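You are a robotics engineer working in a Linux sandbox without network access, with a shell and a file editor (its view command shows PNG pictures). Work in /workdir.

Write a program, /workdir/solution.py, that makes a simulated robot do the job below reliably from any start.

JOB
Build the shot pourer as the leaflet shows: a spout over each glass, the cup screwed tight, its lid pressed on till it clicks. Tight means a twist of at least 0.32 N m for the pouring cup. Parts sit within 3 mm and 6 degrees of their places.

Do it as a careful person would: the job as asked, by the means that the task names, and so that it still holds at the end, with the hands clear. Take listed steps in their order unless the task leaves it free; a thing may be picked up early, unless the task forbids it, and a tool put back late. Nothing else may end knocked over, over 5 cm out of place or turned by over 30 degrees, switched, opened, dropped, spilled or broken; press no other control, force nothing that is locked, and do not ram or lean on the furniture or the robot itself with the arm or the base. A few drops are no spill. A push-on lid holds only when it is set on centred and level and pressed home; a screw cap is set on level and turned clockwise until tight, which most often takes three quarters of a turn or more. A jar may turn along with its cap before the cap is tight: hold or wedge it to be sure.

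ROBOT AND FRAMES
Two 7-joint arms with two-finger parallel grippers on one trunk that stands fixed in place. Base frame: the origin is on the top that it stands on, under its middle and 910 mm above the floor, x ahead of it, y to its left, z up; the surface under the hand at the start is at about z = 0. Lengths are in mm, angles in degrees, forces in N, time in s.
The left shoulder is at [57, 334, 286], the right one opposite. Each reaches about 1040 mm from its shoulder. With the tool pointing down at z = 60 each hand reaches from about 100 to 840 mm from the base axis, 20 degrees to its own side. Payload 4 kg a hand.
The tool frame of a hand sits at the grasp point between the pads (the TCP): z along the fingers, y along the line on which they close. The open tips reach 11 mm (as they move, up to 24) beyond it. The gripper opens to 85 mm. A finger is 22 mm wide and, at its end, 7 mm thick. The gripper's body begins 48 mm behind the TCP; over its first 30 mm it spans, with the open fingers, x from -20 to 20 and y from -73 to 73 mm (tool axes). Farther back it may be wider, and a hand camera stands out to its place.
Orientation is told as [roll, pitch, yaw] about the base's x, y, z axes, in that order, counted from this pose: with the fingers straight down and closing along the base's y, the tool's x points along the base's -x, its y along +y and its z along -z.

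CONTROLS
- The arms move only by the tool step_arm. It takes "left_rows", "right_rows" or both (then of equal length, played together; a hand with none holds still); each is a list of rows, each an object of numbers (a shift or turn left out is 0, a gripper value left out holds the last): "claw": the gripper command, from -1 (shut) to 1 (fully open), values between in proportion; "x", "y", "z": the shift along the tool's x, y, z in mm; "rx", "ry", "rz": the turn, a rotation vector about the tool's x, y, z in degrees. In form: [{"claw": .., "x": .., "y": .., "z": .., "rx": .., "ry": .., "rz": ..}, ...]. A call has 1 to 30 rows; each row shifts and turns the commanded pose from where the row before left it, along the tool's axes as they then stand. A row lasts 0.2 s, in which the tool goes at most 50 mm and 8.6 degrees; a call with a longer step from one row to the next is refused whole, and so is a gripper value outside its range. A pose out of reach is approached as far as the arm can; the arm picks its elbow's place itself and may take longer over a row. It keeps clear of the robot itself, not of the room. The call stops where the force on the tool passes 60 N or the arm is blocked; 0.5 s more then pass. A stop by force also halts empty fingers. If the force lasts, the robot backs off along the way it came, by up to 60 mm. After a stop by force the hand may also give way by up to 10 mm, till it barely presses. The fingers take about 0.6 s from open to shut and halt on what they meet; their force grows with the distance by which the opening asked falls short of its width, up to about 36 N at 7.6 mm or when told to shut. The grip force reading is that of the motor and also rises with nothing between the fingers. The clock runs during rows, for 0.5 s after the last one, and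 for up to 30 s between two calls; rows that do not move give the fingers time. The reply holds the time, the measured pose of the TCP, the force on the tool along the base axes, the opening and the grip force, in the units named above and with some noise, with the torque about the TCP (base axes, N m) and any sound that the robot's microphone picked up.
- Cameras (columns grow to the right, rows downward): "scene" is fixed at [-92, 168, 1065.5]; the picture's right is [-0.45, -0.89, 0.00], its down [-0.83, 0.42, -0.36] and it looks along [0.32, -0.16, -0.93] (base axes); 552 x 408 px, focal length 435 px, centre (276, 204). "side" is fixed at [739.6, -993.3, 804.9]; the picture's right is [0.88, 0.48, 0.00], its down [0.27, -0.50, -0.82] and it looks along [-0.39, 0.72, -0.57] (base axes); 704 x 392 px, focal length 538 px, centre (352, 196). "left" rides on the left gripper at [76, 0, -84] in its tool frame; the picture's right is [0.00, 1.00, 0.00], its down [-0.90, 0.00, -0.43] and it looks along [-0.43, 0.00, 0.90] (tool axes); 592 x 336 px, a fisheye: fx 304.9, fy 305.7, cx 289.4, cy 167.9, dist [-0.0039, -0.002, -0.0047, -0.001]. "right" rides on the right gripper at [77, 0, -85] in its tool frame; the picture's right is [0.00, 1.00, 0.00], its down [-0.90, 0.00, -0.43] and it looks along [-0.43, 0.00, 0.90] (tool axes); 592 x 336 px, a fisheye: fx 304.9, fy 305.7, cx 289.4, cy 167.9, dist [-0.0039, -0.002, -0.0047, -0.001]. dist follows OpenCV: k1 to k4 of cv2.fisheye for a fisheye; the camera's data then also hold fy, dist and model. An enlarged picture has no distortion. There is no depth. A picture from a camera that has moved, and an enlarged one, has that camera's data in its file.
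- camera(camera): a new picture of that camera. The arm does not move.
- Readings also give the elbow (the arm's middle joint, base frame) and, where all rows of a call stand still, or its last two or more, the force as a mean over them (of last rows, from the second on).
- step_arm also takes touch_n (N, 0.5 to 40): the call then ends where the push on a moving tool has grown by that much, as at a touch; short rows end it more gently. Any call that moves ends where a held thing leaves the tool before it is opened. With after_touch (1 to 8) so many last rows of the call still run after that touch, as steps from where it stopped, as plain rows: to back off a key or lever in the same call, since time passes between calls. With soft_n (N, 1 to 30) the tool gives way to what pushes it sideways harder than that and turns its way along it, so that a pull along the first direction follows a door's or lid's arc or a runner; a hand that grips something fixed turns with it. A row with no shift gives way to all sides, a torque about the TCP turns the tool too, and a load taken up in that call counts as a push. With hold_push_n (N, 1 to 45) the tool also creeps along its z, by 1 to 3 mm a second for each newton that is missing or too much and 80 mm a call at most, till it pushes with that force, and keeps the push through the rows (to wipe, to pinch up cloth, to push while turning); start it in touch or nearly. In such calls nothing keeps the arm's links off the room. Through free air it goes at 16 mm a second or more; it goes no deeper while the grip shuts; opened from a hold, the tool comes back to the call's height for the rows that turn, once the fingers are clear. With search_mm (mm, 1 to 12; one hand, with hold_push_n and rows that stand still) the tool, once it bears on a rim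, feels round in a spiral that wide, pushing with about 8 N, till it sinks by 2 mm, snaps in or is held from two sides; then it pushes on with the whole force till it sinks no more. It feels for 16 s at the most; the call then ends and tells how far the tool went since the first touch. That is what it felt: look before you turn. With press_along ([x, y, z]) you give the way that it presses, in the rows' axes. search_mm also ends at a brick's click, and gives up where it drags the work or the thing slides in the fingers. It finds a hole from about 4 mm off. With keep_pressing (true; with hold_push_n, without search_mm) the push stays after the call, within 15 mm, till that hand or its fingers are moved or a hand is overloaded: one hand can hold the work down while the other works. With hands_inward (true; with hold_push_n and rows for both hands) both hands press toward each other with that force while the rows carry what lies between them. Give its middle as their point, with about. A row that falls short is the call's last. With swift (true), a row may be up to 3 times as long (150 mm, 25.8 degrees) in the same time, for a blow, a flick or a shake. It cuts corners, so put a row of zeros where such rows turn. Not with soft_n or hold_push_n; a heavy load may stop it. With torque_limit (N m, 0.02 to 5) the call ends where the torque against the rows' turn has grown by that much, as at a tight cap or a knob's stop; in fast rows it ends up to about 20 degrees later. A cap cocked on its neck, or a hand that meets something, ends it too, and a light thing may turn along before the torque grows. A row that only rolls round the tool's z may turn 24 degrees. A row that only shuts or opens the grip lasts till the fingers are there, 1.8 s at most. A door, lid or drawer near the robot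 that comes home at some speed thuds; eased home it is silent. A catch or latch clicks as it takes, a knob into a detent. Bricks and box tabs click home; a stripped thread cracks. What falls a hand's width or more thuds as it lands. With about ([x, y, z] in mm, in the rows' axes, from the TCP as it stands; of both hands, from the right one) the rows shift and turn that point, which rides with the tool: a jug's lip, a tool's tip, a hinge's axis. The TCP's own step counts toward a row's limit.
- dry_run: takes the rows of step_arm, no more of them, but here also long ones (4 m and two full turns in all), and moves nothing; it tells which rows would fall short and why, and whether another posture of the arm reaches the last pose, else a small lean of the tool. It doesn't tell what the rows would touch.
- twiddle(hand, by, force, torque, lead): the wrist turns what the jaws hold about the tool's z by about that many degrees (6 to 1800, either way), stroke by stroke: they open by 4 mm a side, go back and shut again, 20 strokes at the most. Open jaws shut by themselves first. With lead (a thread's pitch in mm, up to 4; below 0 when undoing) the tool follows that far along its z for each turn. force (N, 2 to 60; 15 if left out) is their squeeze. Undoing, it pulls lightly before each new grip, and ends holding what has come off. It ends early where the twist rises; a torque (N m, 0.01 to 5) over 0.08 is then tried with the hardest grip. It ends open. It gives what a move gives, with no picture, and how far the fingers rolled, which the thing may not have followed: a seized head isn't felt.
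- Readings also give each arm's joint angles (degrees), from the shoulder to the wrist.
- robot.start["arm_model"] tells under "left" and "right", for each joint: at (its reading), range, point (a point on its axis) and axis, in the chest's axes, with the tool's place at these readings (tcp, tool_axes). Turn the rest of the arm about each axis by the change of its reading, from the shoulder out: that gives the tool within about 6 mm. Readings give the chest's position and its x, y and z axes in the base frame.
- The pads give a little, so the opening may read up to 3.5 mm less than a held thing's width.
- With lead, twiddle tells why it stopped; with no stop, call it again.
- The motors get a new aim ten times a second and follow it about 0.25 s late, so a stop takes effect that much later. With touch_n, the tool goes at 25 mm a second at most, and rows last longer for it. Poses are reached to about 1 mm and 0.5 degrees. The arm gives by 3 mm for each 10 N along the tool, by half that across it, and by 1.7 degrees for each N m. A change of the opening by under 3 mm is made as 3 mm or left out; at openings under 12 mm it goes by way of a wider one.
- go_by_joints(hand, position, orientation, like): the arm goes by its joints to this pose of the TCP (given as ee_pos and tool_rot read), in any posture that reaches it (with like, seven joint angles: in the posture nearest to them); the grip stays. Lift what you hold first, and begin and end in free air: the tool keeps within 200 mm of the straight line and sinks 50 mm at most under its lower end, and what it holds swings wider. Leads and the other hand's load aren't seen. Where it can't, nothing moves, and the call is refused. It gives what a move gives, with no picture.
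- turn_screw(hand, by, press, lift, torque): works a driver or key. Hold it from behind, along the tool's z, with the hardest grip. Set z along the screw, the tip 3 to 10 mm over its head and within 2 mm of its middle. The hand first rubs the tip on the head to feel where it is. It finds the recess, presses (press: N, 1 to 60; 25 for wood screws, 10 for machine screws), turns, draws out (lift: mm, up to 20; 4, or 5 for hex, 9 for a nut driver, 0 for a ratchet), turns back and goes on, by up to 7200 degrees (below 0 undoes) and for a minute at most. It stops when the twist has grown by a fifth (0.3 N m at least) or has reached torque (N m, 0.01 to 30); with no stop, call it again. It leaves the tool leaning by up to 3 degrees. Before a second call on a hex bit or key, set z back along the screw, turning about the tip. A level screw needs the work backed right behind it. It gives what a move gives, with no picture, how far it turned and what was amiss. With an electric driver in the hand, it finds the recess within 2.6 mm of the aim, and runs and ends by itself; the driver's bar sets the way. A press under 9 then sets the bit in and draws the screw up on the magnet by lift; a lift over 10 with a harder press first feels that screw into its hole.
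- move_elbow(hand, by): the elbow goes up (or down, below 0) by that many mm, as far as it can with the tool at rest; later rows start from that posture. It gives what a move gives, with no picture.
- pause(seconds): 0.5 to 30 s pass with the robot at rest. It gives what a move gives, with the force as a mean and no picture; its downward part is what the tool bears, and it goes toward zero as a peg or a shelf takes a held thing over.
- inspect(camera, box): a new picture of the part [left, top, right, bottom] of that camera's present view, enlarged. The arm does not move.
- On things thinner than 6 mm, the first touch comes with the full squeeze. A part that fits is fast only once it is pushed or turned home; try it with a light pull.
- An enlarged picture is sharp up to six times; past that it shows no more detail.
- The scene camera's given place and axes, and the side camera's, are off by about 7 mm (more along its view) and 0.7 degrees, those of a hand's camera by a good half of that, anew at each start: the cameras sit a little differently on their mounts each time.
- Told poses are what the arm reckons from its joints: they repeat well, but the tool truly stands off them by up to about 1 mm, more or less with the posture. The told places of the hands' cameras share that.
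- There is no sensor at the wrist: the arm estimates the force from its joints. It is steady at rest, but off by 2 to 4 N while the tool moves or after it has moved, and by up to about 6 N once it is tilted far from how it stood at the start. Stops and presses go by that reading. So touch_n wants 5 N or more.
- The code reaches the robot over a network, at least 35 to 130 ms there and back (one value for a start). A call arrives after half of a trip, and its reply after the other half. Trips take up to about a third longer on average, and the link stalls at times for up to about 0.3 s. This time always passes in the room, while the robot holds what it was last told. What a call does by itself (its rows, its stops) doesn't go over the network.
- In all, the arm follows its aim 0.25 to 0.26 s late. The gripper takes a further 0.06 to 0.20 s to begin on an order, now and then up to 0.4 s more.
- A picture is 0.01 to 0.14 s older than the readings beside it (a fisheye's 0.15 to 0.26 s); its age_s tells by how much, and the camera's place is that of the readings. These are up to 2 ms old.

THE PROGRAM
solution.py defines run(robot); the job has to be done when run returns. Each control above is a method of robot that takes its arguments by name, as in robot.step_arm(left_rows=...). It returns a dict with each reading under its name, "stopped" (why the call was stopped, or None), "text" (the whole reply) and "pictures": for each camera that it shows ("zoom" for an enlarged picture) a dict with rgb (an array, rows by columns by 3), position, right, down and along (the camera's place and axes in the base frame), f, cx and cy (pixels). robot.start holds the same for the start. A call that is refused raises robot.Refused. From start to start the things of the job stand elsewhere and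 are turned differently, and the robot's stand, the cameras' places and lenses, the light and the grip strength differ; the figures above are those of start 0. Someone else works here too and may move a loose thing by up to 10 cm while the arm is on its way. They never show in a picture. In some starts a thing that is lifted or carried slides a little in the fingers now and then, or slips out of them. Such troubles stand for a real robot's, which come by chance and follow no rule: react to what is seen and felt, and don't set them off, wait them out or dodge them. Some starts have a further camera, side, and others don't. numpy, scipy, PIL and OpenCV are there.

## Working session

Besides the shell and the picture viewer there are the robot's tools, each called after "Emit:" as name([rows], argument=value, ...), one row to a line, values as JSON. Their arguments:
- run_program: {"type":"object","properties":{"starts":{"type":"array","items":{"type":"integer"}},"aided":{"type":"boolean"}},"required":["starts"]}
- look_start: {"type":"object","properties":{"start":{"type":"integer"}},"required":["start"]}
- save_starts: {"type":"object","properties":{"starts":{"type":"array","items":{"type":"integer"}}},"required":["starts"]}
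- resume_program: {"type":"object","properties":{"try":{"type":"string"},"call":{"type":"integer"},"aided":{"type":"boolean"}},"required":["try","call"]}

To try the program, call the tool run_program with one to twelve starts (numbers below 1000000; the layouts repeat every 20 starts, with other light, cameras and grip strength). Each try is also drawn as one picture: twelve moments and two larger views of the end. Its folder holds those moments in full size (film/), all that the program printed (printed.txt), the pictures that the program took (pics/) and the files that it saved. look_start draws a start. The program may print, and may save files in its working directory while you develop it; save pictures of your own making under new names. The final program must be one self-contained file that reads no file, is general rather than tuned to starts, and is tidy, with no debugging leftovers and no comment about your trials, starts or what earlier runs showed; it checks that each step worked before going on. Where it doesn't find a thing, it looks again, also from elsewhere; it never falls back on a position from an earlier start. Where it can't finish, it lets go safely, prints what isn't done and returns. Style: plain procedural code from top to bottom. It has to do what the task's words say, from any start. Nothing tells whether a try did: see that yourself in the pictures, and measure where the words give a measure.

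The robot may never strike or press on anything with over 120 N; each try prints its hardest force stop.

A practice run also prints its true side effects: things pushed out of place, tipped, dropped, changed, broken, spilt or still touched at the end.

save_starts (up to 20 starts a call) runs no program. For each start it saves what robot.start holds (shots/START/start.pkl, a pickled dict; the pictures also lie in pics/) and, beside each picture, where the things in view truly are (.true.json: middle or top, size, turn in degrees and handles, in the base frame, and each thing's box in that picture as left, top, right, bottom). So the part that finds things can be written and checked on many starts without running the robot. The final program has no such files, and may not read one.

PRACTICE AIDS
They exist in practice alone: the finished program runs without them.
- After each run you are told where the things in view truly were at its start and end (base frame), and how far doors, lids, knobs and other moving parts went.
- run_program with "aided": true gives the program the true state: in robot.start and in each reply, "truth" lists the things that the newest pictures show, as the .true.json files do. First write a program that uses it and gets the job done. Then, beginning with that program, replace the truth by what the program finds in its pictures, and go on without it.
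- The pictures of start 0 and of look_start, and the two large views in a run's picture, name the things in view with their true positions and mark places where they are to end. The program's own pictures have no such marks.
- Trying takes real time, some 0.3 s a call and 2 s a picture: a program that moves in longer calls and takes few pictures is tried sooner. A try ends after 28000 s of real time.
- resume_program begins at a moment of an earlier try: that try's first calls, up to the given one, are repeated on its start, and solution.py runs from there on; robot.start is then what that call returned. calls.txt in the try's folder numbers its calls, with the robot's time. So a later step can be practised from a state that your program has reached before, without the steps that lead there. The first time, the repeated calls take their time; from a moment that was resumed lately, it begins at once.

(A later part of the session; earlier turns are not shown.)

```bash
cd /workdir && sh build.sh && wc -l src/*.py solution.py && cat src/05_debug.py src/10_geom.py src/20_mesh.py
```

```text
    21 src/05_debug.py
    69 src/10_geom.py
   121 src/20_mesh.py
   121 src/30_fit.py
   207 src/35_find.py
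   241 src/40_motion.py
   134 src/50_look.py
   167 src/60_plan.py
   277 src/70_work.py
    73 src/90_run.py
  1431 solution.py
  2862 total
import pickle,time
import numpy as np
np.set_printoptions(suppress=True,linewidth=250)
KIND={'marble base':'base','walnut column':'column','brass hub':'hub','shot glass':'glass','copper spout':'spout','pouring cup':'cup'}
DBG={'n':0,'truth':[],'cell':None}
def trace(*a):
    c=DBG['cell']
    open('trace.txt','a').write(f"{c['reading']['clock'] if c else 0:.0f} p{DBG['n']} "+' '.join(str(x) for x in a).replace('np.float64','')+'\n')
def keep(cell,hand,picture,pose,reply):
    DBG['cell']=cell;DBG['n']+=1;DBG['truth']=reply.get('truth',[])
    pickle.dump(dict(pic=picture,hand=hand,tool=pose,truth=DBG['truth'],cell={k:v for k,v in cell.items() if k!='robot'}),open(f"p{DBG['n']}.pkl",'wb'))
def error(cell,part):
    if 'kind' not in part:return ''
    p=SHAPES[part['kind']]['skin'][:,:3];m=carry(part['pose'],(p.min(0)+p.max(0))/2)
    c=[t for t in DBG['truth'] if KIND.get(t['name'])==part['kind']]
    if not c:return f"{m.round()} t{lean(part['pose']):.0f}"
    t=min(c,key=lambda t:length(m-t['centre']))
    return f"e{(m-t['centre']).round(1)} t{lean(part['pose']):.0f}/{t['tilt']}"
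def state(cell,hand,goal,name):
    r=cell['reading'];trace('  '+name,(tool(cell,hand)[:3,3]-goal[:3,3]).round(1),r[hand+'_contact_force'],r[hand+'_ft_torque'],r[hand+'_opening'],(r['stopped'] or '').split(': ',1)[-1].replace('the force on the tool changed by as much as was asked','TOUCH').split(';')[0],{k:v for k,v in r.items() if not k.startswith(('left','right','chest','stopped')) and k not in('truth','pictures','text','stopped','clock')} or '')
    open('texts.txt','a').write(f"== {name} {r['clock']}\n"+r['text']+'\n')
import functools

import cv2
import numpy as np
from scipy.optimize import least_squares
from scipy.spatial.transform import Rotation


# ---------------------------------------------------------------- frames (4 x 4, mm, degrees)

def shift(x=0.0, y=0.0, z=0.0):
    frame = np.eye(4)
    frame[:3, 3] = x, y, z
    return frame


def turn(x=0.0, y=0.0, z=0.0):
    """The frame that is turned by this rotation vector."""
    frame = np.eye(4)
    frame[:3, :3] = cv2.Rodrigues(np.radians([x, y, z]))[0]
    return frame


def nudge(six):
    return shift(*six[:3]) @ turn(*six[3:])


def inverse(frame):
    back = np.eye(4)
    back[:3, :3] = frame[:3, :3].T
    back[:3, 3] = -frame[:3, :3].T @ frame[:3, 3]
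    return back


def carry(frame, points):
    return np.asarray(points, float) @ frame[:3, :3].T + frame[:3, 3]


def turn_of(frame):
    return Rotation.from_matrix(frame[:3, :3]).as_rotvec(degrees=True)


def heading(vector):
    return np.degrees(np.arctan2(vector[1], vector[0]))


def lean(frame):
    """The angle between a frame's z and the vertical."""
    return np.degrees(np.arccos(np.clip(frame[2, 2], -1, 1)))


def wrap(angle, period=360):
    return (angle + period / 2) % period - period / 2


def length(vector):
    return np.linalg.norm(vector, axis=-1)


def unit(vector):
    return vector / (length(vector)[..., None] + 1e-12)


def gap(one, other):
    """How far two frames are apart, in mm and in degrees."""
    between = inverse(one) @ other
    return length(between[:3, 3]), length(turn_of(between))


# ---------------------------------------------------------------- shapes

PLAIN, GOLD, COPPER = 0, 1, 2


def body(grid, tint=PLAIN, skip=(), rounded=(), spacing=2.5, clear=False):
    """A body whose surface runs through a row of closed loops of points.

    Its edges are points, each with its direction, the normals of its two faces, whether it is sharp, and the
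    tint by which the body stands out. Loops named in skip give no edge; rounded ones show only as an outline.
    Its skin is points all over it, with their normals and tint. A clear body hides nothing."""
    sides = grid.shape[1] - 1
    faces = np.stack([grid[:-1, :-1], grid[:-1, 1:], grid[1:, 1:], grid[1:, :-1]], axis=2)
    normals = unit(np.cross(faces[:, :, 2] - faces[:, :, 0], faces[:, :, 3] - faces[:, :, 1]))
    edges, skin = [], []
    for i, loop in enumerate(grid):
        lines = []
        if np.ptp(loop, axis=0).any() and i not in skip:
            lines += [(*line, i not in rounded)
                      for line in zip(loop, loop[1:], normals[max(i - 1, 0)], normals[min(i, len(faces) - 1)])]
        if i < len(faces) and length((grid[i + 1] - loop)[1:].mean(axis=0)) > 1.6:
            lines += [(*line, sides <= 6) for line in zip(loop, grid[i + 1], np.roll(normals[i], 1, axis=0), normals[i])]
        for start, end, one, other, sharp in lines:
            count = max(round(length(end - start) / spacing), length(end - start) > 0.6)
            edges += [[*(start + (k + 0.5) / count * (end - start)), *unit(end - start), *one, *other, sharp, tint]
                      for k in range(int(count))]
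    for lower, upper, facing in zip(grid, grid[1:], normals):
        for loop in np.linspace(lower, upper, int(length(upper - lower).max() / spacing) + 2):
            run = np.r_[0, np.cumsum(length(np.diff(loop, axis=0)) + 1e-9)]
            places = np.interp(np.linspace(0, run[-1], int(run[-1] / spacing) + 1, endpoint=False), run, range(sides + 1))
            skin.append(np.column_stack([*(np.interp(places, range(sides + 1), column) for column in loop.T),
                                         facing[places.astype(int)], np.full(len(places), tint)]))
    return {"edges": np.array(edges), "faces": faces.reshape(-1, 4, 3)[:0 if clear else None], "skin": np.vstack(skin)}


def polygon(sides):
    """The closed loop whose flats lie at a radius of 1, one of them facing x."""
    angles = (np.arange(sides + 1) - 0.5) * 2 * np.pi / sides
    return np.column_stack([np.cos(angles), np.sin(angles), 0 * angles]) / np.cos(np.pi / sides)


def lathe(profile, sides=36, frame=np.eye(4), **options):
    """A round body or a prism from its (radius, height) profile, which runs outward, up and inward again."""
    return body(carry(frame, [radius * polygon(sides) + (0, 0, height) for radius, height in profile]), **options)


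def joined(*bodies):
    return {key: np.concatenate([body[key] for body in bodies]) for key in bodies[0]}


def block(frame, size, **options):
    """A box that stands on the frame's origin."""
    stretch = np.diag([size[0] / 2, size[1] / 2, 1, 1])
    return lathe([(0, 0), (1, 0), (1, size[2]), (0, size[2])], 4, frame @ stretch, **options)


def copper_block(half, height, rounding):
    """A square block with rounded edges."""
    quarter = np.radians([0, 30, 60, 90])
    loops = []
    for level, angle in [(rounding, -angle) for angle in quarter[::-1]] + [(height - rounding, angle) for angle in quarter]:
        corner = half - rounding + rounding * max(np.cos(angle), 0.01) * np.column_stack([np.cos(quarter), np.sin(quarter)])
        corner = np.column_stack([corner, np.full(4, level + rounding * np.sin(angle))])
        loops.append(np.vstack([carry(turn(z=90 * k), corner) for k in range(5)])[:17])
    return body(np.array([loops[0] * (0, 0, 1), *loops, loops[-1] * (0, 0, 1)]), COPPER, rounded=range(10), spacing=1.7)


def copper_tube(start, bend, bend_radius, end, radius):
    """A tube that runs along x from a start (x, z), then round a bend's centre (x, z) and down to the height end."""
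    frames = [shift(start[0], 0, start[1]) @ turn(y=90)]
    frames += [shift(bend[0], 0, bend[1]) @ turn(y=angle) @ shift(-bend_radius) for angle in (90, 112.5, 135, 157.5, 180)]
    frames += [shift(bend[0] + bend_radius, 0, end) @ turn(y=180)]
    return body(np.array([carry(frame, radius * polygon(16)) for frame in frames]), COPPER, (0,), range(6), spacing=2)


SIX = [turn(z=60 * k) for k in range(6)]
RINGS = [side @ shift(98.1, 0, 18.7) for side in SIX]
PEGS = [side @ shift(44.4, 0, 19.5) for side in SIX]
SHAPES = {
    "base": joined(
        lathe([(125, 0), (125, 18.7), (0, 18.7)], 96, skip=(0,), spacing=5.5),
        lathe([(19.1, 18.7), (19.1, 40), (13.15, 40), (13.15, 18.7)], 6, tint=GOLD, skip=(0, 3)),
        *(lathe([(21.26, 0), (21.26, 5.1), (17.54, 5.1), (17.54, 0)], 36, ring, tint=GOLD, skip=(0, 3)) for ring in RINGS)),
    "column": lathe([(0, 0), (11.5, 0), (13, 1.5), (13, 73.5), (11.5, 75), (0, 75)], 6, tint=COPPER, skip=(1, 4)),
    "hub": joined(
        lathe([(19.1, 0), (19.1, 15.8)], 6, tint=GOLD, skip=(1,)),
        lathe([(0, 15.8), (60, 15.8), (60, 19.5), (0, 19.5)], 72, tint=GOLD, skip=(1,)),
        lathe([(13, 19.5), (13, 41.8), (5, 41.8), (5, 48.5), (4, 51), (0, 51)], skip=(0, 2, 3)),
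        *(block(peg, (9, 9, 12.8), skip=(1,), spacing=2) for peg in PEGS)),
    "glass": joined(
        lathe([(21.6, 49.3), (21.85, 54.4), (19.8, 54.4), (19.25, 49.3), (21.6, 49.3)], 48, tint=GOLD, skip=(4,)),
        lathe([(16.85, 0), (21.3, 50)], 48, skip=(1,), clear=True),
        lathe([(15.3, 0), (15.3, 1.5)], 48, skip=(1,), clear=True)),
    "spout": joined(copper_block(9, 20.4, 1.4), copper_tube((9, 15.6), (46.9, 6.85), 7.1, 0.3, 3.35)),
    "cup": joined(
        lathe([(0, 0), (54, 0), (54, 3.8), (28.1, 3.8), (28.1, 15.2), (0, 15.2)], 72, tint=GOLD, skip=(1, 3)),
        lathe([(28, 15.2), (28, 96), (25, 96), (25, 15.2)], 48, skip=(0, 3), spacing=3, clear=True)),
    "lid": joined(
        lathe([(0, 0), (22.9, 0), (24.4, 1.5), (24.4, 8)], 48, tint=COPPER, skip=(2, 3)),
        lathe([(0, 8), (28.8, 8), (28.8, 12.3), (0, 12.3)], 48, tint=COPPER, skip=(1,)),
        lathe([(0, 21.5), (10.85, 21.5), (10.85, 32.5), (8.85, 34.5), (0, 34.5)], tint=GOLD, skip=(1, 3))),
}
BOARD = (554, 901, 9)
LEAFLET = block(shift(76, 0, 7) @ turn(y=-60) @ shift(150, 0, -3), (300, 420, 3), skip=(1,), spacing=6)
DESK = joined(block(shift(z=-9), BOARD, skip=(1,), spacing=12), LEAFLET)


def tip(opening):
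    """How far the fingertips reach beyond the TCP."""
    return np.sqrt(57.15 ** 2 - (opening / 2 - 5.5) ** 2) - 33.15


def finger_faces(opening):
    """The faces, in the tool's frame, by which the gripper blocks its own camera's view."""
    pad = shift(0, opening / 2 + 3.25, tip(opening) - 1) @ turn(y=180)
    boxes = [(pad, (22, 6.5, 37)), (pad @ shift(0, 3, 19) @ turn(x=-8), (26, 15, 60)),
             (pad @ shift(0, 30, 42), (30, 44, 40)), (shift(0, 36, -62) @ turn(y=180), (44, 74, 40))]
    faces = np.concatenate([block(*box, spacing=99)["faces"] for box in boxes])
    return np.concatenate([faces, carry(turn(z=180), faces)])
```

```bash
cd /workdir && cat src/30_fit.py src/35_find.py
```

```text
# ---------------------------------------------------------------- fitting shapes to pictures

def told_frame(picture):
    frame = shift(*picture["position"])
    axes = np.column_stack([picture[key] for key in ("right", "down", "along")])
    frame[:3, :3] = Rotation.from_matrix(axes).as_matrix()
    return frame


def prepare(picture, frame, fingers):
    """A view: a picture's slopes and tints, with its camera's true frame and the fingers that stand in it."""
    rgb = picture["rgb"].astype(np.float32)
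    smooth = cv2.GaussianBlur(np.sqrt(rgb + 4), (0, 0), 1.0)
    stressed = 2.5 * smooth - 1.5 * smooth.mean(axis=2, keepdims=True)
    dx, dy = (cv2.Sobel(stressed, cv2.CV_32F, *order, scale=1 / 8) for order in ((1, 0), (0, 1)))
    red, green, blue = np.log(cv2.GaussianBlur(rgb, (0, 0), 1.0) + 22).transpose(2, 0, 1)
    hue = red - green - 0.7 * (green - blue) + 0.035
    tints = np.clip(np.dstack([0 * hue, np.minimum(-hue, green - blue - 0.14), hue]) / 0.18, -0.2, 1.5)
    return {"frame": frame, "f": picture["f"], "centre": np.array([picture["cx"], picture["cy"]]) - 0.5,
            "size": np.array(hue.shape[::-1]), "fingers": fingers, "dx": dx, "dy": dy, "tints": tints,
            "grain": max(0.02, float(np.percentile(length(dx[::4, ::4]), 35)))}


def project(view, points):
    seen = carry(inverse(view["frame"]), points)
    return view["f"] * seen[..., :2] / np.maximum(seen[..., 2:], 1) + view["centre"]


def sample(image, pixels):
    pixels = pixels.astype(np.float32)
    return cv2.remap(image, pixels[..., 0], pixels[..., 1], cv2.INTER_LINEAR, borderMode=cv2.BORDER_REPLICATE)


def hidden(eye, points, faces):
    """Which points have one of these four-cornered faces between them and the eye."""
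    corners = (faces - eye).astype(np.float32)
    normals = np.cross(corners[:, 2] - corners[:, 0], corners[:, 3] - corners[:, 1])
    depths = np.sum(normals * corners[:, 0], axis=1)
    corners, normals, depths = corners[depths < 0], normals[depths < 0], depths[depths < 0]
    rays = (points - eye).astype(np.float32)
    covered = (rays - 1.2 * unit(rays)) @ normals.T < depths
    for k in range(4):
        covered &= rays @ np.cross(corners[:, k], corners[:, (k + 1) % 4]).T <= 0
    return covered.any(axis=1)


def visible_edges(view, shape, pose, screens=()):
    """The edge samples of a shape that a view shows; screens are faces that stand in the way.

    Each has a point, a direction, the way out across it, a weight and, on the shape's outline, a tint."""
    eye = carry(inverse(pose), view["frame"][:3, 3])
    edges = shape["edges"]
    facing = np.array([np.sum(edges[:, k:k + 3] * (eye - edges[:, :3]), axis=1) > 0 for k in (6, 9)])
    pixels = project(view, carry(pose, edges[:, :3]))
    inside = np.all((pixels > 5) & (pixels < view["size"] - 6), axis=1)
    edges = edges[inside & facing.any(axis=0) & ((edges[:, 12] > 0) | ~facing.all(axis=0))]
    edges = edges[::len(edges) // 500 + 1]
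    faces = np.concatenate([shape["faces"], *(carry(inverse(pose), s) for s in (view["fingers"], *screens))])
    edges = edges[~hidden(eye, edges[:, :3], faces)]
    across = np.cross(edges[:, 3:6], unit(edges[:, :3] - eye))
    out = unit(across) * np.sign(np.sum(across * (edges[:, 6:9] + edges[:, 9:12]), axis=1, keepdims=True) + 1e-9)
    tints = edges[:, 13] * ~hidden(eye, 3 * (edges[:, :3] + 1.5 * out) - 2 * eye, shape["faces"])
    return np.column_stack([edges[:, :6], out, length(across) * np.where(tints > 0, 1, 0.7), tints])


def find_edges(view, edges, pose, reach):
    """For each sample: its pixel, its normal, the offset to the best edge nearby, that edge's strength."""
    points = carry(pose, edges[:, :3])
    pixels = project(view, points)
    along, out = (project(view, points + 0.1 * edges[:, k:k + 3] @ pose[:3, :3].T) - pixels for k in (3, 6))
    along = unit(along)
    normals = unit(out - along * np.sum(out * along, axis=1, keepdims=True))
    steps = np.arange(-np.ceil(2 * reach) - 2, np.ceil(2 * reach) + 3)
    spots = pixels[:, None] + steps[:, None] * normals[:, None]
    dx, dy, tints = (sum(sample(view[key], spots + k * along[:, None]) for k in (-2, 0, 2)) / 3
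                     for key in ("dx", "dy", "tints"))
    across = length(dx * normals[:, None, :1] + dy * normals[:, None, 1:])
    lengthwise = length(dx * along[:, None, :1] + dy * along[:, None, 1:])
    before, middle, after = across[:, :-2], across[:, 1:-1], across[:, 2:]
    strength = np.maximum(middle - 1.5 * lengthwise[:, 1:-1], 0) / view["grain"]
    strength = strength ** 2 / (strength ** 2 + 9) * ((middle >= before) & (middle > after))
    rows = np.arange(len(edges))
    tint = tints[rows, :, edges[:, 10].astype(int)]
    strength *= np.where(edges[:, 10:] > 0, np.clip(0.5 + (tint[:, :-2] - tint[:, 2:]) / 0.15, 0.1, 1), 1)
    offsets = steps[1:-1] + np.clip((after - before) / (2 * (2 * middle - before - after) + 1e-9), -0.5, 0.5)
    best = np.argmax(strength * middle ** 0.3 * np.exp(-0.5 * (offsets / reach) ** 2), axis=1)
    return pixels, normals, offsets[rows, best], strength[rows, best]


def fit(shape, pose, views, spread, reach=3.0, screens=(), pivot=None):
    """Moves a shape till its edges lie on those of the views; gives its pose and the share that matches.

    spread tells how far the pose may be off along and about the axes of pivot (its own, if there is none);
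    reach is the first search width in mm."""
    pivot = pose if pivot is None else pivot
    spread, offset, total = np.array(spread, float), inverse(pivot) @ pose, np.zeros(6)
    trials = [inverse(offset) @ nudge(0.01 * axis) @ offset for axis in np.eye(6)]
    for number, width in enumerate(np.geomspace(reach, 0.35, 12)):
        if number % 4 == 0:
            shown = [(view, visible_edges(view, shape, pose, screens)) for view in views]
            shown = [(view, edges) for view, edges in shown if len(edges) > 8]
        if not shown:
            return pose, 0.0
        table = []
        for view, edges in shown:
            size = length(carry(pose, edges[:, :3].mean(axis=0)) - view["frame"][:3, 3]) / view["f"]
            pixels, normals, offsets, strengths = find_edges(view, edges, pose, max(1.2, width / size))
            moved = np.array([project(view, carry(pose @ trial, edges[:, :3])) - pixels for trial in trials])
            table.append([offsets * size, strengths, edges[:, 9], np.full(len(edges), size),
                          *np.sum(moved * normals, axis=2) * size / 0.01])
        offsets, strengths, weights, sizes, *slopes = np.hstack(table)
        slopes, step, blur = np.array(slopes), np.zeros(6), np.hypot(width, 0.7 * sizes)
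        for soft in (1.0, 0.7, 0.5, 0.5):
            trust = 2 * weights * strengths / (1 + ((offsets - step @ slopes) / (soft * blur)) ** 2) ** 2 / (0.5 + blur) ** 2
            step = np.linalg.solve(slopes * trust @ slopes.T + np.diag(spread ** -2),
                                   slopes @ (trust * offsets) - total / spread ** 2)
        total += step
        pose = pivot @ nudge(total) @ offset
    return pose, float(np.average(strengths * np.exp(-0.5 * ((offsets - step @ slopes) / blur) ** 2), weights=weights))


# ---------------------------------------------------------------- finding the parts

GRID, CORNER, CELLS = 2.5, np.array([-80, -340]), (440, 680)
GROUND = np.dstack((np.mgrid[:CELLS[0], :CELLS[1]] + CORNER[:, None, None]) * GRID)
TINTS = {"base": GOLD, "hub": GOLD, "cup": GOLD, "glass": GOLD, "column": COPPER, "spout": COPPER, "lid": COPPER}
TINTED = {kind: shape["skin"][shape["skin"][:, 6] == TINTS[kind]] for kind, shape in SHAPES.items()}
SYMMETRY = {"base": 60, "column": 60, "hub": 60, "spout": 360, "glass": 0, "cup": 0, "lid": 0}
TIPPED = {"column": [turn(y=90)], "glass": [turn(y=84)], "cup": [turn(y=106)], "lid": [turn(y=129)],
          "spout": [turn(x=90), turn(x=-90), turn(x=180)], "hub": [turn(y=18)]}
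COUNTS = {"column": 1, "hub": 1, "glass": 6, "spout": 6, "cup": 1, "lid": 1}
MATCH = 0.42


def points_of(part):
    return carry(part["pose"], SHAPES[part["kind"]]["skin"][:, :3])


def faces_of(parts):
    return [carry(part["pose"], SHAPES[part["kind"]]["faces"]) for part in parts]


def middle(part):
    points = carry(part["pose"], SHAPES[part["kind"]]["skin"][::9, :3])
    return (points.min(axis=0) + points.max(axis=0)) / 2


def stood(kind, attitude):
    """The pose in which a part, turned so, rests with its middle over the origin."""
    part = {"kind": kind, "pose": attitude}
    return shift(*-middle(part)[:2], -points_of(part)[:, 2].min()) @ attitude


def ways_to_rest(kind):
    upright = [turn(z=yaw) for yaw in range(0, SYMMETRY[kind] or 1, 5 if kind == "base" else 15)]
    yaws = range(0, 360, 45 if kind in ("hub", "cup", "lid") else 15)
    tipped = [turn(z=yaw) @ attitude for attitude in TIPPED.get(kind, ()) for yaw in yaws]
    return [stood(kind, attitude) for attitude in upright + tipped]


RESTS = {kind: ways_to_rest(kind) for kind in SHAPES}


def cast(view, points, level):
    """The cells of the ground grid in front of which a view sees these points."""
    eye = view["frame"][:3, 3]
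    rays = points - eye
    return np.round((eye[:2] + rays[:, :2] * (level - eye[2]) / np.minimum(rays[:, 2:], -1)) / GRID).astype(int) - CORNER


def floor_at(desk, points):
    """The height of the board, or of the counter beside it, under these points."""
    on_board = np.all(abs(carry(inverse(desk), points)[..., :2]) < np.divide(BOARD[:2], 2), axis=-1)
    return desk[2, 3] - BOARD[2] * ~on_board


def likelihood(pose):
    """Parts lie on their side less often than they stand, and seldom upside down."""
    return np.interp(lean(pose), (20, 95, 105), (1, 0.97, 0.8))


def grounded(part, view, desk):
    """A part, slid along its line of sight till it rests on the board or the counter."""
    points, ray = points_of(part), part["pose"][:3, 3] - view["frame"][:3, 3]
    height = np.percentile(points[:, 2] - floor_at(desk, points), 2)
    return dict(part, pose=shift(*-height * ray / ray[2]) @ part["pose"])


def hints(view, kinds, desk, explained=()):
    """Rough poses of parts of one tint, from those patches of it in a view that no known points explain."""
    level = desk[2, 3] + 15
    pixels = project(view, np.dstack([GROUND, np.full(CELLS, level)]))
    tinted = sample(cv2.GaussianBlur(view["tints"][..., TINTS[kinds[0]]], (0, 0), 0.8), pixels).clip(max=1)
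    marked = (tinted > 0.12) & (tinted > cv2.blur(tinted, (7, 7)) + 0.08)
    marked &= (abs(GROUND[..., 1] - desk[1, 3]) < BOARD[1] / 2 + 110) & (abs(GROUND[..., 0] - 350) < 370)
    known = np.zeros(CELLS, np.uint8)
    for points in explained:
        known[tuple(np.clip(cast(view, points, level), 0, np.subtract(CELLS, 1)).T)] = 1
    free = np.all((pixels > 0) & (pixels < view["size"] - 1), axis=2) & (cv2.dilate(known, np.ones((4, 4))) == 0)
    tinted *= free
    tiles, counts = np.unique(np.argwhere(marked & free) // 24, axis=0, return_counts=True)
    found = []
    for tile in tiles[counts > 8]:
        for kind in kinds:
            answers = []
            for rest in RESTS[kind]:
                pose = shift(*(tile * 24 + 12 + CORNER) * GRID, desk[2, 3]) @ rest
                cells = cast(view, carry(pose, TINTED[kind][:, :3]), level)
                low, high = cells.min(axis=0) - 2, cells.max(axis=0) + 3
                if min(low) < 20 or max(high + 20 - CELLS) > 0:
                    continue
                inside = np.zeros(high - low, np.float32)
                inside[tuple((cells - low).T)] = 0.2
                inside[tuple((cells - low)[TINTED[kind][:, 3:6] @ pose[2, :3] > 0.5].T)] = 1
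                around = (cv2.dilate(inside, np.ones((5, 5))) > 0).astype(np.float32) - (inside > 0)
                answer = cv2.matchTemplate(tinted[low[0] - 20:high[0] + 20, low[1] - 20:high[1] + 20],
                                           inside / inside.sum() - around / around.sum(), cv2.TM_CCORR)
                best = np.array(np.unravel_index(answer.argmax(), answer.shape)) - 20
                if abs(best).max() < 20 and answer.max() > (0.12 if kind in ("glass", "base") else 0.2):
                    answers.append({"kind": kind, "pose": shift(*best * GRID, 0) @ pose,
                                    "score": answer.max() * inside.sum() ** 0.25 * likelihood(pose)})
            found += [grounded(hint, view, desk) for hint in sorted(answers, key=lambda hint: -hint["score"])[:5]]
    return found


def share_shown(view, part, screens=()):
    """The share of a part that lies within a view, with nothing in front of it."""
    points = points_of(part)[::23]
    pixels = project(view, points)
    inside = np.all((pixels > 0) & (pixels < view["size"]), axis=1)
    return np.mean(inside & ~hidden(view["frame"][:3, 3], points, np.concatenate([view["fingers"], *screens])))


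def tint_match(view, part):
    """How well a part's tinted skin covers a patch of its tint in a view, and is covered by it: 0 to 1."""
    skin = TINTED[part["kind"]]
    points = carry(part["pose"], skin[:, :3])
    pixels = project(view, points).round().astype(int)
    inside = np.all((pixels >= 0) & (pixels < view["size"]), axis=1)
    lit = inside & (skin[:, 3:6] @ part["pose"][2, :3] > 0.5)
    if not lit.any():
        return 0.0
    blank = np.ones(view["size"][::-1], np.uint8)
    blank[pixels[inside, 1], pixels[inside, 0]] = 0
    away = cv2.distanceTransform(blank, cv2.DIST_L2, 3) * length(points[0] - view["frame"][:3, 3]) / view["f"]
    tints = view["tints"][..., TINTS[part["kind"]]]
    own = tints[pixels[lit, 1], pixels[lit, 0]]
    ground, tint = np.median(tints[(away > 3) & (away < 12)]), np.percentile(own, 75)
    limit = ground + max(0.35 * (tint - ground), 0.1)
    return np.mean(own > limit) * np.sum((tints > limit) & (away < 2)) / (1 + np.sum((tints > limit) & (away < 12)))


def variants(part):
    """Poses that look much like the part's own from above."""
    pose = part["pose"]
    if part["kind"] == "spout":
        about = [turn(x=angle) for angle in (90, 180, 270)] + [turn(y=angle) for angle in (-10, 10)]
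        return [pose @ shift(24, 0, 11) @ spin @ shift(-24, 0, -11) for spin in about]
    if part["kind"] in ("hub", "column"):
        return [pose @ turn(z=angle) for angle in (-20, -10, 10, 20, 30)]
    return []


def measured(part, views, others, count):
    """A loose part, fitted anew to so many of the views that show it best."""
    screens = faces_of([other for other in others if length(middle(other) - middle(part)) < 150])
    shares = [share_shown(view, part, screens) for view in views]
    ranks = np.argsort([length(view["frame"][:3, 3] - middle(part)) / (share + 0.01) for view, share in zip(views, shares)])
    views = [views[k] for k in ranks[:count] if shares[k] > 0.6]
    shape, near = SHAPES[part["kind"]], 3 if count > 1 else 1.5
    pose, score = fit(shape, part["pose"], views, (near, near, near, 2 * near, 2 * near, 6), 4.0, screens)
    for first in (part["pose"], pose):
        if lean(first) < 7:
            level = shift(*first[:3, 3]) @ turn(z=heading(first[:3, 0]))
            level, level_score = fit(shape, level, views, (3, 3, near / 2, 0.01, 0.01, 6), 4.0, screens)
            if level_score > score - (0.04 if lean(pose) > 0.5 else 0):
                pose, score = level, level_score
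    part = {"kind": part["kind"], "pose": pose}
    tint = max((tint_match(view, part) for view in views), default=0)
    return dict(part, score=np.sqrt(score * tint) * likelihood(pose),dbg=(round(score,2),round(float(tint),2)))


def best_of(rivals, views, others, count):
    """The best fit among these rough parts and, while that gets better, among its variants."""
    best = {"score": -1}
    for _ in range(4):
        better = max((measured(rival, views, others, count) for rival in rivals), key=lambda part: part["score"], default=best)
        if better["score"] < best["score"] + 0.01:
            break
        best = better
        rivals = [best] + [dict(best, pose=pose) for pose in variants(best)]
    return best


def alike(one, other):
    return length(middle(one) - middle(other)) < 5 and gap(one["pose"], other["pose"])[1] < 10


def overlap(one, other):
    """Whether two parts, seen from above, claim the same ground."""
    cells = [set(map(tuple, (points_of(part)[:, :2] // 4).tolist())) for part in (one, other)]
    return len(cells[0] & cells[1]) > 0.2 * min(map(len, cells))


def recognise(views, desk, known, count):
    """The parts that these views show besides the known ones, the large kinds first."""
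    found = []
    for kinds in (("hub", "cup"), ("lid", "column", "spout"), ("glass",)):
        explained = [carry(desk, LEAFLET["skin"][:, :3])] + [
            carry(part["pose"], TINTED[part["kind"]][:, :3]) if part["kind"] in ("base", "glass") else points_of(part)
            for part in known + found]
        rough = sorted((hint for view in views for hint in hints(view, kinds, desk, explained)),
                       key=lambda hint: -hint["score"])
        while rough:
            near = [length(middle(hint) - middle(rough[0])) < 25 for hint in rough]
            rivals = []
            for hint in (hint for hint, close in zip(rough, near) if close):
                sure = [part for part in known + found if part["kind"] == hint["kind"] and part["score"] > 0.6]
                same = [rival for rival in rivals if rival["kind"] == hint["kind"]]
                if len(sure) < COUNTS[hint["kind"]] and len(same) < 4 and not any(alike(hint, rival) for rival in same):
                    rivals.append(hint)
            rough = [hint for hint, close in zip(rough, near) if not close]
            best = best_of(rivals, views, known + found, count)
            if best["score"] > MATCH and all(best["score"] > part["score"] for part in found if overlap(best, part)):
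                found = [part for part in found if not overlap(best, part)] + [best]
    return found
```

```bash
cd /workdir && cat src/40_motion.py src/50_look.py
```

```text
# ---------------------------------------------------------------- moving the arms

DOWN = np.diag([-1.0, 1.0, -1.0, 1.0])
SIDE = {"left": 1, "right": -1}
UPPER_ARM, FOREARM, WRIST = 421.0, 314.0, 310.0
CLUTTER_HEIGHT, CRUISING_HEIGHT = 250, 60


def note(cell, reply):
    if "clock" in reply:
        cell["reading"] = reply
        cell["heard"] += str(reply.get("heard", ""))
        if reply.get("heard"):trace('HEARD',reply["heard"])
    return reply


def tool(cell, hand):
    """The measured pose of a hand."""
    reading = cell["reading"]
    pose = shift(*reading[hand + "_ee_pos"])
    pose[:3, :3] = Rotation.from_euler("xyz", reading[hand + "_tool_rot"], degrees=True).as_matrix()
    return pose @ DOWN


def hand_at(point, yaw, pitch=0.0):
    return shift(*point) @ turn(z=yaw) @ turn(y=pitch) @ DOWN


def raised(pose, by):
    return shift(z=by) @ pose


def at_height(pose, height):
    return raised(pose, height - pose[2, 3])


def arm_terms(cell, hand, pose):
    """A pose as the arm sees it: the wrist's radius and bearing, the height, the tool's tilt and its roll."""
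    upright = pose @ DOWN
    axis = np.cross((0, 0, 1), upright[:3, 2])
    tilt = unit(axis) * lean(upright)
    wrist = carry(pose, (0, 0, -WRIST)) - cell["shoulder"][hand]
    roll = heading((turn(*-tilt) @ upright)[:3, 0]) - heading(wrist)
    return np.array([length(wrist[:2]), heading(wrist), pose[2, 3], *tilt[:2], (SIDE[hand] * roll + 15) % 360 - 15])


def arc(cell, hand, start, goal):
    """Poses from start to goal, round the shoulder and never through the end of the wrist's travel."""
    first, last = arm_terms(cell, hand, start), arm_terms(cell, hand, goal)
    if gap(start, cell["aim"][hand])[1] < 1:
        rolled = 165 - cell["reading"][hand + "_joint angles"][6]
        first[5] = rolled + wrap(first[5] - rolled)
    if abs(wrap(last[5] - first[5])) < 12:
        last[5] = first[5] + wrap(last[5] - first[5])
    for count in range(1, 200):
        poses = []
        for radius, bearing, height, tilt_x, tilt_y, roll in np.linspace(first, last, count + 1):
            pose = turn(tilt_x, tilt_y) @ turn(z=bearing + SIDE[hand] * roll) @ DOWN
            wrist = cell["shoulder"][hand] + carry(turn(z=bearing), (radius, 0, 0))
            poses.append(shift(*(wrist + WRIST * pose[:3, 2])[:2], height) @ pose)
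        if all(np.less(gap(one, other), (45, 8.4)).all() for one, other in zip(poses, poses[1:])):
            return poses[1:]


def line(start, goal, step=40.0):
    """Poses along the straight line from start to goal."""
    millimetres, degrees = gap(start, goal)
    count = int(max(millimetres / step, degrees / 8)) + 1
    way, spin = goal[:3, 3] - start[:3, 3], turn_of(inverse(start) @ goal)
    return [shift(*way * k / count) @ start @ turn(*spin * k / count) for k in range(1, count + 1)]


def rows_for(start, poses):
    rows = []
    for one, other in zip([start] + poses, poses):
        step = inverse(one) @ other
        rows.append(dict(zip(("x", "y", "z", "rx", "ry", "rz"), map(float, [*step[:3, 3], *turn_of(step)]))))
    return rows


def follow(cell, hand, poses, rest=0, **options):
    """Moves a hand through these poses and stands still for some rows; tells whether it got to the last pose."""
    rows = rows_for(cell["aim"][hand], poses + poses[-1:] * rest)
    for first in range(0, len(rows), 30):
        reply = note(cell, cell["robot"].step_arm(**{hand + "_rows": rows[first:first + 30]}, **options))
        if reply["stopped"]:
            break
    reached = tool(cell, hand)
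    arrived = not reply["stopped"] and np.less(gap(reached, poses[-1]), (5, 2.5)).all()
    lag = inverse(poses[-1]) @ reached
    cell["aim"][hand] = poses[-1] @ nudge(0.5 * np.r_[lag[:3, 3], turn_of(lag)]) if arrived else reached
    return arrived


def set_fingers(cell, hand, opening):
    """Opens or shuts the fingers; gives the opening that they come to."""
    rows = [{"claw": float(np.clip(opening / 42.5 - 1, -1, 1))}]
    return note(cell, cell["robot"].step_arm(**{hand + "_rows": rows}))[hand + "_opening"]


def in_reach(cell, hand, poses):
    """Whether the arm can go through these poses from where it is."""
    picked = [poses[k] for k in np.unique(np.linspace(0, len(poses) - 1, 30).round().astype(int))]
    try:
        reply = cell["robot"].dry_run(**{hand + "_rows": rows_for(cell["aim"][hand], picked)})
    except cell["robot"].Refused:
        return False
    trace('dry',hand,poses[-1][:3,3].round(),reply["text"][:200].split("(row")[-1]) if "fall short" in reply["text"] else 0
    return "fall short" not in reply["text"]


def stretch(cell, hand, pose):
    """How far the elbow or the wrist is past its easy range at a pose, in units that reach 1 near its end."""
    wrist = carry(pose, (0, 0, -WRIST)) - cell["shoulder"][hand]
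    span = length(wrist)
    spread = (UPPER_ARM ** 2 + span ** 2 - FOREARM ** 2) / (2 * UPPER_ARM * span)
    slope = np.arcsin(wrist[2] / span) + np.arccos(min(spread, 1))
    elbow = UPPER_ARM * np.r_[np.cos(slope) * unit(wrist[:2]), np.sin(slope)]
    bend = np.degrees(np.arccos(unit(wrist - elbow) @ pose[:3, 2] * 0.999))
    return max(0, (300 - span) / 45, (span - 640) / 75, (190 - length(wrist[:2])) / 30, (bend - 90) / 15)


def strain(cell, hand, pose):
    """How awkward a pose is for an arm; endless where it can't take it."""
    stretched, tilt, roll = stretch(cell, hand, pose), lean(pose @ DOWN), arm_terms(cell, hand, pose)[5]
    if stretched > 1 or tilt > 70 or not 15 < roll < 320:
        return np.inf
    return tilt + 30 * stretched + 0.5 * max(0, 50 - roll, roll - 285) + 0.1 * max(0, -SIDE[hand] * pose[1, 3])


# ---------------------------------------------------------------- keeping clear of things

def cells_of(points):
    return tuple(np.clip(np.round(points[:, :2] / GRID).astype(int) - CORNER, 0, np.subtract(CELLS, 1)).T)


def height_maps(cell, without=None):
    """Over the ground grid: the heights that nothing may go under, and those that it should stay over."""
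    things = np.zeros(CELLS, np.float32)
    clouds = [points_of(part) for part in cell["built"] + cell["loose"] if part is not without]
    for points in clouds + [carry(cell["desk"], LEAFLET["skin"][:, :3])]:
        np.maximum.at(things, cells_of(points), points[:, 2])
    things[abs(GROUND[..., 1] - cell["desk"][1, 3]) > BOARD[1] / 2 + 95] = CLUTTER_HEIGHT
    things[length(GROUND) < 53] = 55
    things[(GROUND[..., 0] < 71) & (abs(GROUND[..., 1]) < 26)] = 95
    things[(GROUND[..., 0] < 20) & (abs(GROUND[..., 1]) < 22)] = 1000
    for shoulder in cell["shoulder"].values():
        things[length(GROUND - shoulder[:2]) < 50] = shoulder[2] + 60
    floor = floor_at(cell["desk"], np.dstack([GROUND, np.zeros(CELLS)])).astype(np.float32)
    tight = cv2.dilate(np.maximum(things, floor), np.ones((3, 3))) + 1
    roomy = cv2.dilate(things, cv2.getStructuringElement(cv2.MORPH_ELLIPSE, (13, 13)))
    return tight, np.maximum(tight, (roomy + 15) * (roomy > 0))


def box_points(x, y, z, spacing):
    """Points all over a box with these ranges, and over its mirror image across the tool's x."""
    ranges = [np.linspace(*span, int((span[1] - span[0]) / spacing) + 2) for span in (x, y, z)]
    grid = np.stack(np.meshgrid(*ranges, indexing="ij"), axis=-1)
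    shell = np.ones(grid.shape[:3], bool)
    shell[1:-1, 1:-1, 1:-1] = False
    return np.vstack([grid[shell], grid[shell] * (1, -1, 1)])


@functools.lru_cache(None)
def hand_points(*openings):
    """Points all over the gripper, its cameras and the wrist, with the fingers at each of these openings."""
    boxes = [((-20, 20), (0, 74), (-110, -50), 10), ((-46, 46), (0, 46), (-330, -78), 16),
             ((45, 102), (0, 22), (-115, -76), 10), ((-66, -38), (0, 28), (-125, -83), 10),
             ((0, 88), (0, 53), (-168, -136), 14)]
    for opening in openings:
        side, end = opening / 2, tip(opening)
        boxes += [((-11, 11), (side + 4, side + 7), (end - 19, end), 4), ((-13, 13), (side + 4, side + 15), (end - 44, end - 19), 5),
                  ((-20, 20), (side, side + 32), (-52, end - 42), 8)]
    return np.vstack([box_points(*box) for box in boxes])


def crowding(maps, pose, points):
    """How near these points of a tool at this pose come to things; endless where they would touch."""
    points = carry(pose, points)
    cells = cells_of(points)
    if np.any(points[:, 2] < maps[0][cells]):
        return np.inf
    return 4 * np.sqrt(np.sum(points[:, 2] < maps[1][cells]))


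def routes(cell, hand, goal, maps):
    """Ways to a pose, the best first: straight up, across as low as is safe, and straight down."""
    start, held = cell["aim"][hand], cell["held"]
    points = hand_points(round(cell["reading"][hand + "_opening"]))
    if held and held["hand"] == hand:
        points = np.vstack([points, points_of(held)[::3]])
    if length((goal - start)[:2, 3]) > 90:
        maps = [np.maximum(heights, CRUISING_HEIGHT) for heights in maps]
    ways = []
    for height in np.arange(min(start[2, 3], goal[2, 3]), 560, 25):
        up, over = (at_height(pose, max(height, pose[2, 3])) for pose in (start, goal))
        across = arc(cell, hand, up, over)
        between = [pose for one, other in zip([up] + across, across) for pose in line(one, other, 12)]
        cost = max(crowding(maps, raised(pose, -12), points) for pose in between)
        if cost < np.inf:
            awkward = max(stretch(cell, hand, pose) for pose in [up] + across)
            ways.append((cost + 0.2 * height + 200 * max(0, awkward - 1), line(start, up) + across + line(over, goal)))
        if cost == 0:
            break
    return [way for _, way in sorted(ways, key=lambda way: way[0])]


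def go(cell, hand, way, rest=2, **options):
    """Follows a way to its end. After a push the arm's aim is a little off, which a second move makes good."""
    arrived = follow(cell, hand, way, rest, **options)
    if not arrived and not cell["reading"]["stopped"] and gap(cell["aim"][hand], way[-1])[0] < 25:
        trace('  again',(cell['aim'][hand]-way[-1])[:3,3].round(1))
        arrived = follow(cell, hand, line(cell["aim"][hand], way[-1], 10), rest, **options)
    if not arrived:
        raise RuntimeError(f"the {hand} hand did not get where it was sent ({cell['reading'].get('stopped')})")


def move_to(cell, hand, *goals):
    """Takes a hand to the first of these poses that it can reach; gives that pose's number."""
    maps = height_maps(cell)
    for number, goal in enumerate(goals):
        for way in routes(cell, hand, goal, maps)[:3] if strain(cell, hand, goal) < np.inf else ():
            if in_reach(cell, hand, way):
                go(cell, hand, way)
                return number
    raise RuntimeError(f"the {hand} hand has no way to its work")


def parking(hand):
    return hand_at((340, SIDE[hand] * 480, 400), SIDE[hand] * 90)


def park(cell, hand):
    if gap(cell["aim"][hand], parking(hand))[0] > 70:
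        move_to(cell, hand, parking(hand), shift(50, 0, -40) @ parking(hand))


def travel(cell, hand, *goals):
    """Like move_to, with the other hand sent out of the way first."""
    park(cell, "left" if hand == "right" else "right")
    return move_to(cell, hand, *goals)
# ---------------------------------------------------------------- looking

def picture_of(cell, hand, box):
    """A view of a part of a hand camera's picture, with the tool's pose at that moment."""
    reply = cell["robot"].inspect(camera=hand, box=[int(edge) for edge in box])
    picture = reply["pictures"]["zoom"]
    told = told_frame(picture)
    pose = told @ inverse(cell["mount"][hand])
    view = prepare(picture, told @ cell["error"][hand], carry(pose, finger_faces(cell["reading"][hand + "_opening"])))
    keep(cell, hand, picture, pose, reply)
    return dict(view, hand=hand, told=told, tool=pose)


def look(cell, hand, points):
    """A view of these points, as far as the middle of a hand camera's picture takes them in."""
    lens = cell["lens"][hand]
    seen = carry(inverse(tool(cell, hand) @ cell["mount"][hand]), points)
    angles = np.arctan2(length(seen[:, :2]), seen[:, 2])
    pixels = (lens["cx"], lens["cy"]) + lens["f"] * angles[:, None] * unit(seen[:, :2])
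    low, high = np.array([lens["cx"] - 175, 0]), np.array([lens["cx"] + 175, lens["rows"]])
    return picture_of(cell, hand, [*np.clip(pixels.min(axis=0) - 20, low, high - 80),
                                   *np.clip(pixels.max(axis=0) + 20, low + 80, high)])


def around(point, radius):
    return np.array([point + radius * side[:3, 0] for side in SIX])


def camera_over(cell, hand, point, distance, yaw, pitch):
    """The pose from which a hand's camera looks straight at a point."""
    pose = hand_at((0, 0, 0), yaw, pitch)
    return shift(*(point - carry(pose @ cell["mount"][hand], (0, 0, distance)))) @ pose


def nearest_turn(pose, like):
    """That one of a six-sided thing's equal poses which is most like the given one."""
    return min((pose @ side for side in SIX), key=lambda other: gap(other, like)[1])


def find_base(cell, views, screens=()):
    """The base's pose in these views, or None."""
    rough = sorted((hint for view in views for hint in hints(view, ["base"], cell["desk"])), key=lambda hint: -hint["score"])
    fits = [fit(SHAPES["base"], shift(*depth * views[0]["frame"][:3, 2]) @ hint["pose"], views, (8, 8, 8, 1, 1, 4), 4.0, screens)
            for hint in rough[:2] for depth in (-7, 0, 7)]
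    pose, score = max(fits, key=lambda result: result[1], default=(None, 0))
    return pose if score > 0.5 else None


def calibrate(cell):
    """Looks at the base from several sides with each hand: that gives its pose and how each camera truly sits."""
    sights = []
    for hand in SIDE:
        for roll, pitch, distance in ((75, 15, 430), (165, 0, 310), (255, 20, 300), (120, -10, 330)):
            places = [sights[0][1][:3, 3]] if sights else [np.array([340, y, 9]) for y in (0, 200, -200)]
            for place in places:
                yaw = heading(place - cell["shoulder"][hand]) + SIDE[hand] * roll
                travel(cell, hand, *(camera_over(cell, hand, place, distance, yaw, share * pitch) for share in (1, 0)))
                view = look(cell, hand, around(place, 135 if sights else 300))
                pose = find_base(cell, [view])
                if pose is not None:
                    sights.append((view, nearest_turn(pose, sights[0][1] if sights else pose)))
                    break
        if sum(view["hand"] == hand for view, _ in sights) < 2:
            raise RuntimeError("the marble base isn't to be seen")
    marks = np.array([ring[:3, 3] for ring in RINGS] + [(0, 0, 40)])

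    def unpack(numbers):
        base = shift(*numbers[:2], BOARD[2] + numbers[2]) @ turn(z=numbers[3])
        return base, {"left": nudge(numbers[4:10]), "right": nudge(numbers[10:])}

    def misses(numbers):
        base, errors = unpack(numbers)
        pixels = [project(dict(view, frame=view["told"] @ errors[view["hand"]]), carry(base, marks))
                  - project(view, carry(pose, marks)) for view, pose in sights]
        return np.r_[np.ravel(pixels), numbers[2] / 0.5, numbers[4:] / np.tile((4, 4, 7, 0.4, 0.4, 0.4), 2)]

    first = sights[0][1]
    result = least_squares(misses, np.r_[first[:2, 3], 0, heading(first[:3, 0]), np.zeros(12)], loss="soft_l1")
    base, cell["error"] = unpack(result.x)
    trace('cal',len(sights),result.x.round(2),np.std(result.fun).round(2))
    cell["built"] = [{"kind": "base", "pose": base, "score": 1}]


def move_built(cell, carrier, pose):
    """Gives a seated part a new pose; what it carries goes with it."""
    riders = {"base": SHAPES, "hub": ("hub", "spout", "cup", "lid"), "cup": ("cup", "lid")}[carrier["kind"]]
    change = pose @ inverse(carrier["pose"])
    for part in cell["built"]:
        if part["kind"] in riders:
            part["pose"] = change @ part["pose"]


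def survey(cell):
    """Looks over the whole table with both hands, from other places each time, and lists the loose parts."""
    ahead, aside, height = ((320, 0, 490), (260, 40, 450), (400, -30, 450))[cell["surveys"] % 3]
    cell["surveys"] += 1
    views = []
    for hand in sorted(SIDE, key=lambda hand: gap(cell["aim"][hand], parking(hand))[0] < 70):
        for y, pitch in ((100, 10), (330, 4)):
            pose = hand_at((0, 0, 0), SIDE[hand] * 90, pitch)
            eye = (ahead, cell["desk"][1, 3] / 2 + SIDE[hand] * (y + aside), height)
            pose = shift(*(eye - carry(pose, cell["mount"][hand][:3, 3]))) @ pose
            travel(cell, hand, pose, shift(50) @ pose)
            views += [picture_of(cell, hand, box) for box in ((100, 0, 330, 215), (250, 0, 480, 215))]
    base = cell["built"][0]["pose"]
    screens = faces_of(cell["built"][1:])
    if fit(SHAPES["base"], base, views, (1, 1, 0.3, 0.01, 0.01, 0.5), 2.0, screens)[1] < 0.45:
        found = find_base(cell, views, screens)
        if found is not None:
            found = shift(*found[:2, 3], base[2, 3]) @ turn(z=heading(found[:3, 0]))
            move_built(cell, cell["built"][0], nearest_turn(found, base))
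    if cell["surveys"] == 1:
        starts = [shift(base[0, 3] + 100 + x, base[1, 3] + y, base[2, 3]) for x in (-40, 0, 40) for y in (-50, 0, 50)]
        fits = [fit(DESK, start, views, (40, 40, 0.01, 0.01, 0.01, 3), 25.0) for start in starts]
        cell["desk"] = max(fits, key=lambda result: result[1])[0]
    cell["loose"] = recognise(views, cell["desk"], cell["built"], 1)
    trace('survey',cell["desk"][:2,3].round(),[(p['kind'][:2],int(p['score']*100),*middle(p)[:2].astype(int).tolist(),int(lean(p['pose']))) for p in cell["loose"]])


def look_over(cell, view):
    """Brings the loose parts that a view shows up to date; where one is gone, seeks it in the view."""
    kept, gone = [], False
    for part in cell["loose"]:
        others = [other for other in cell["built"] + cell["loose"] if other is not part]
        if share_shown(view, part, faces_of(others)) > 0.9:
            part = best_of([part], [view], others, 1)
        if part["score"] > MATCH:
            kept.append(part)
        else:
            gone = True
            trace('gone',part['kind'],middle(part).round(),part.get('dbg'))
    cell["loose"] = kept + (recognise([view], cell["desk"], cell["built"] + kept, 1) if gone else [])
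```

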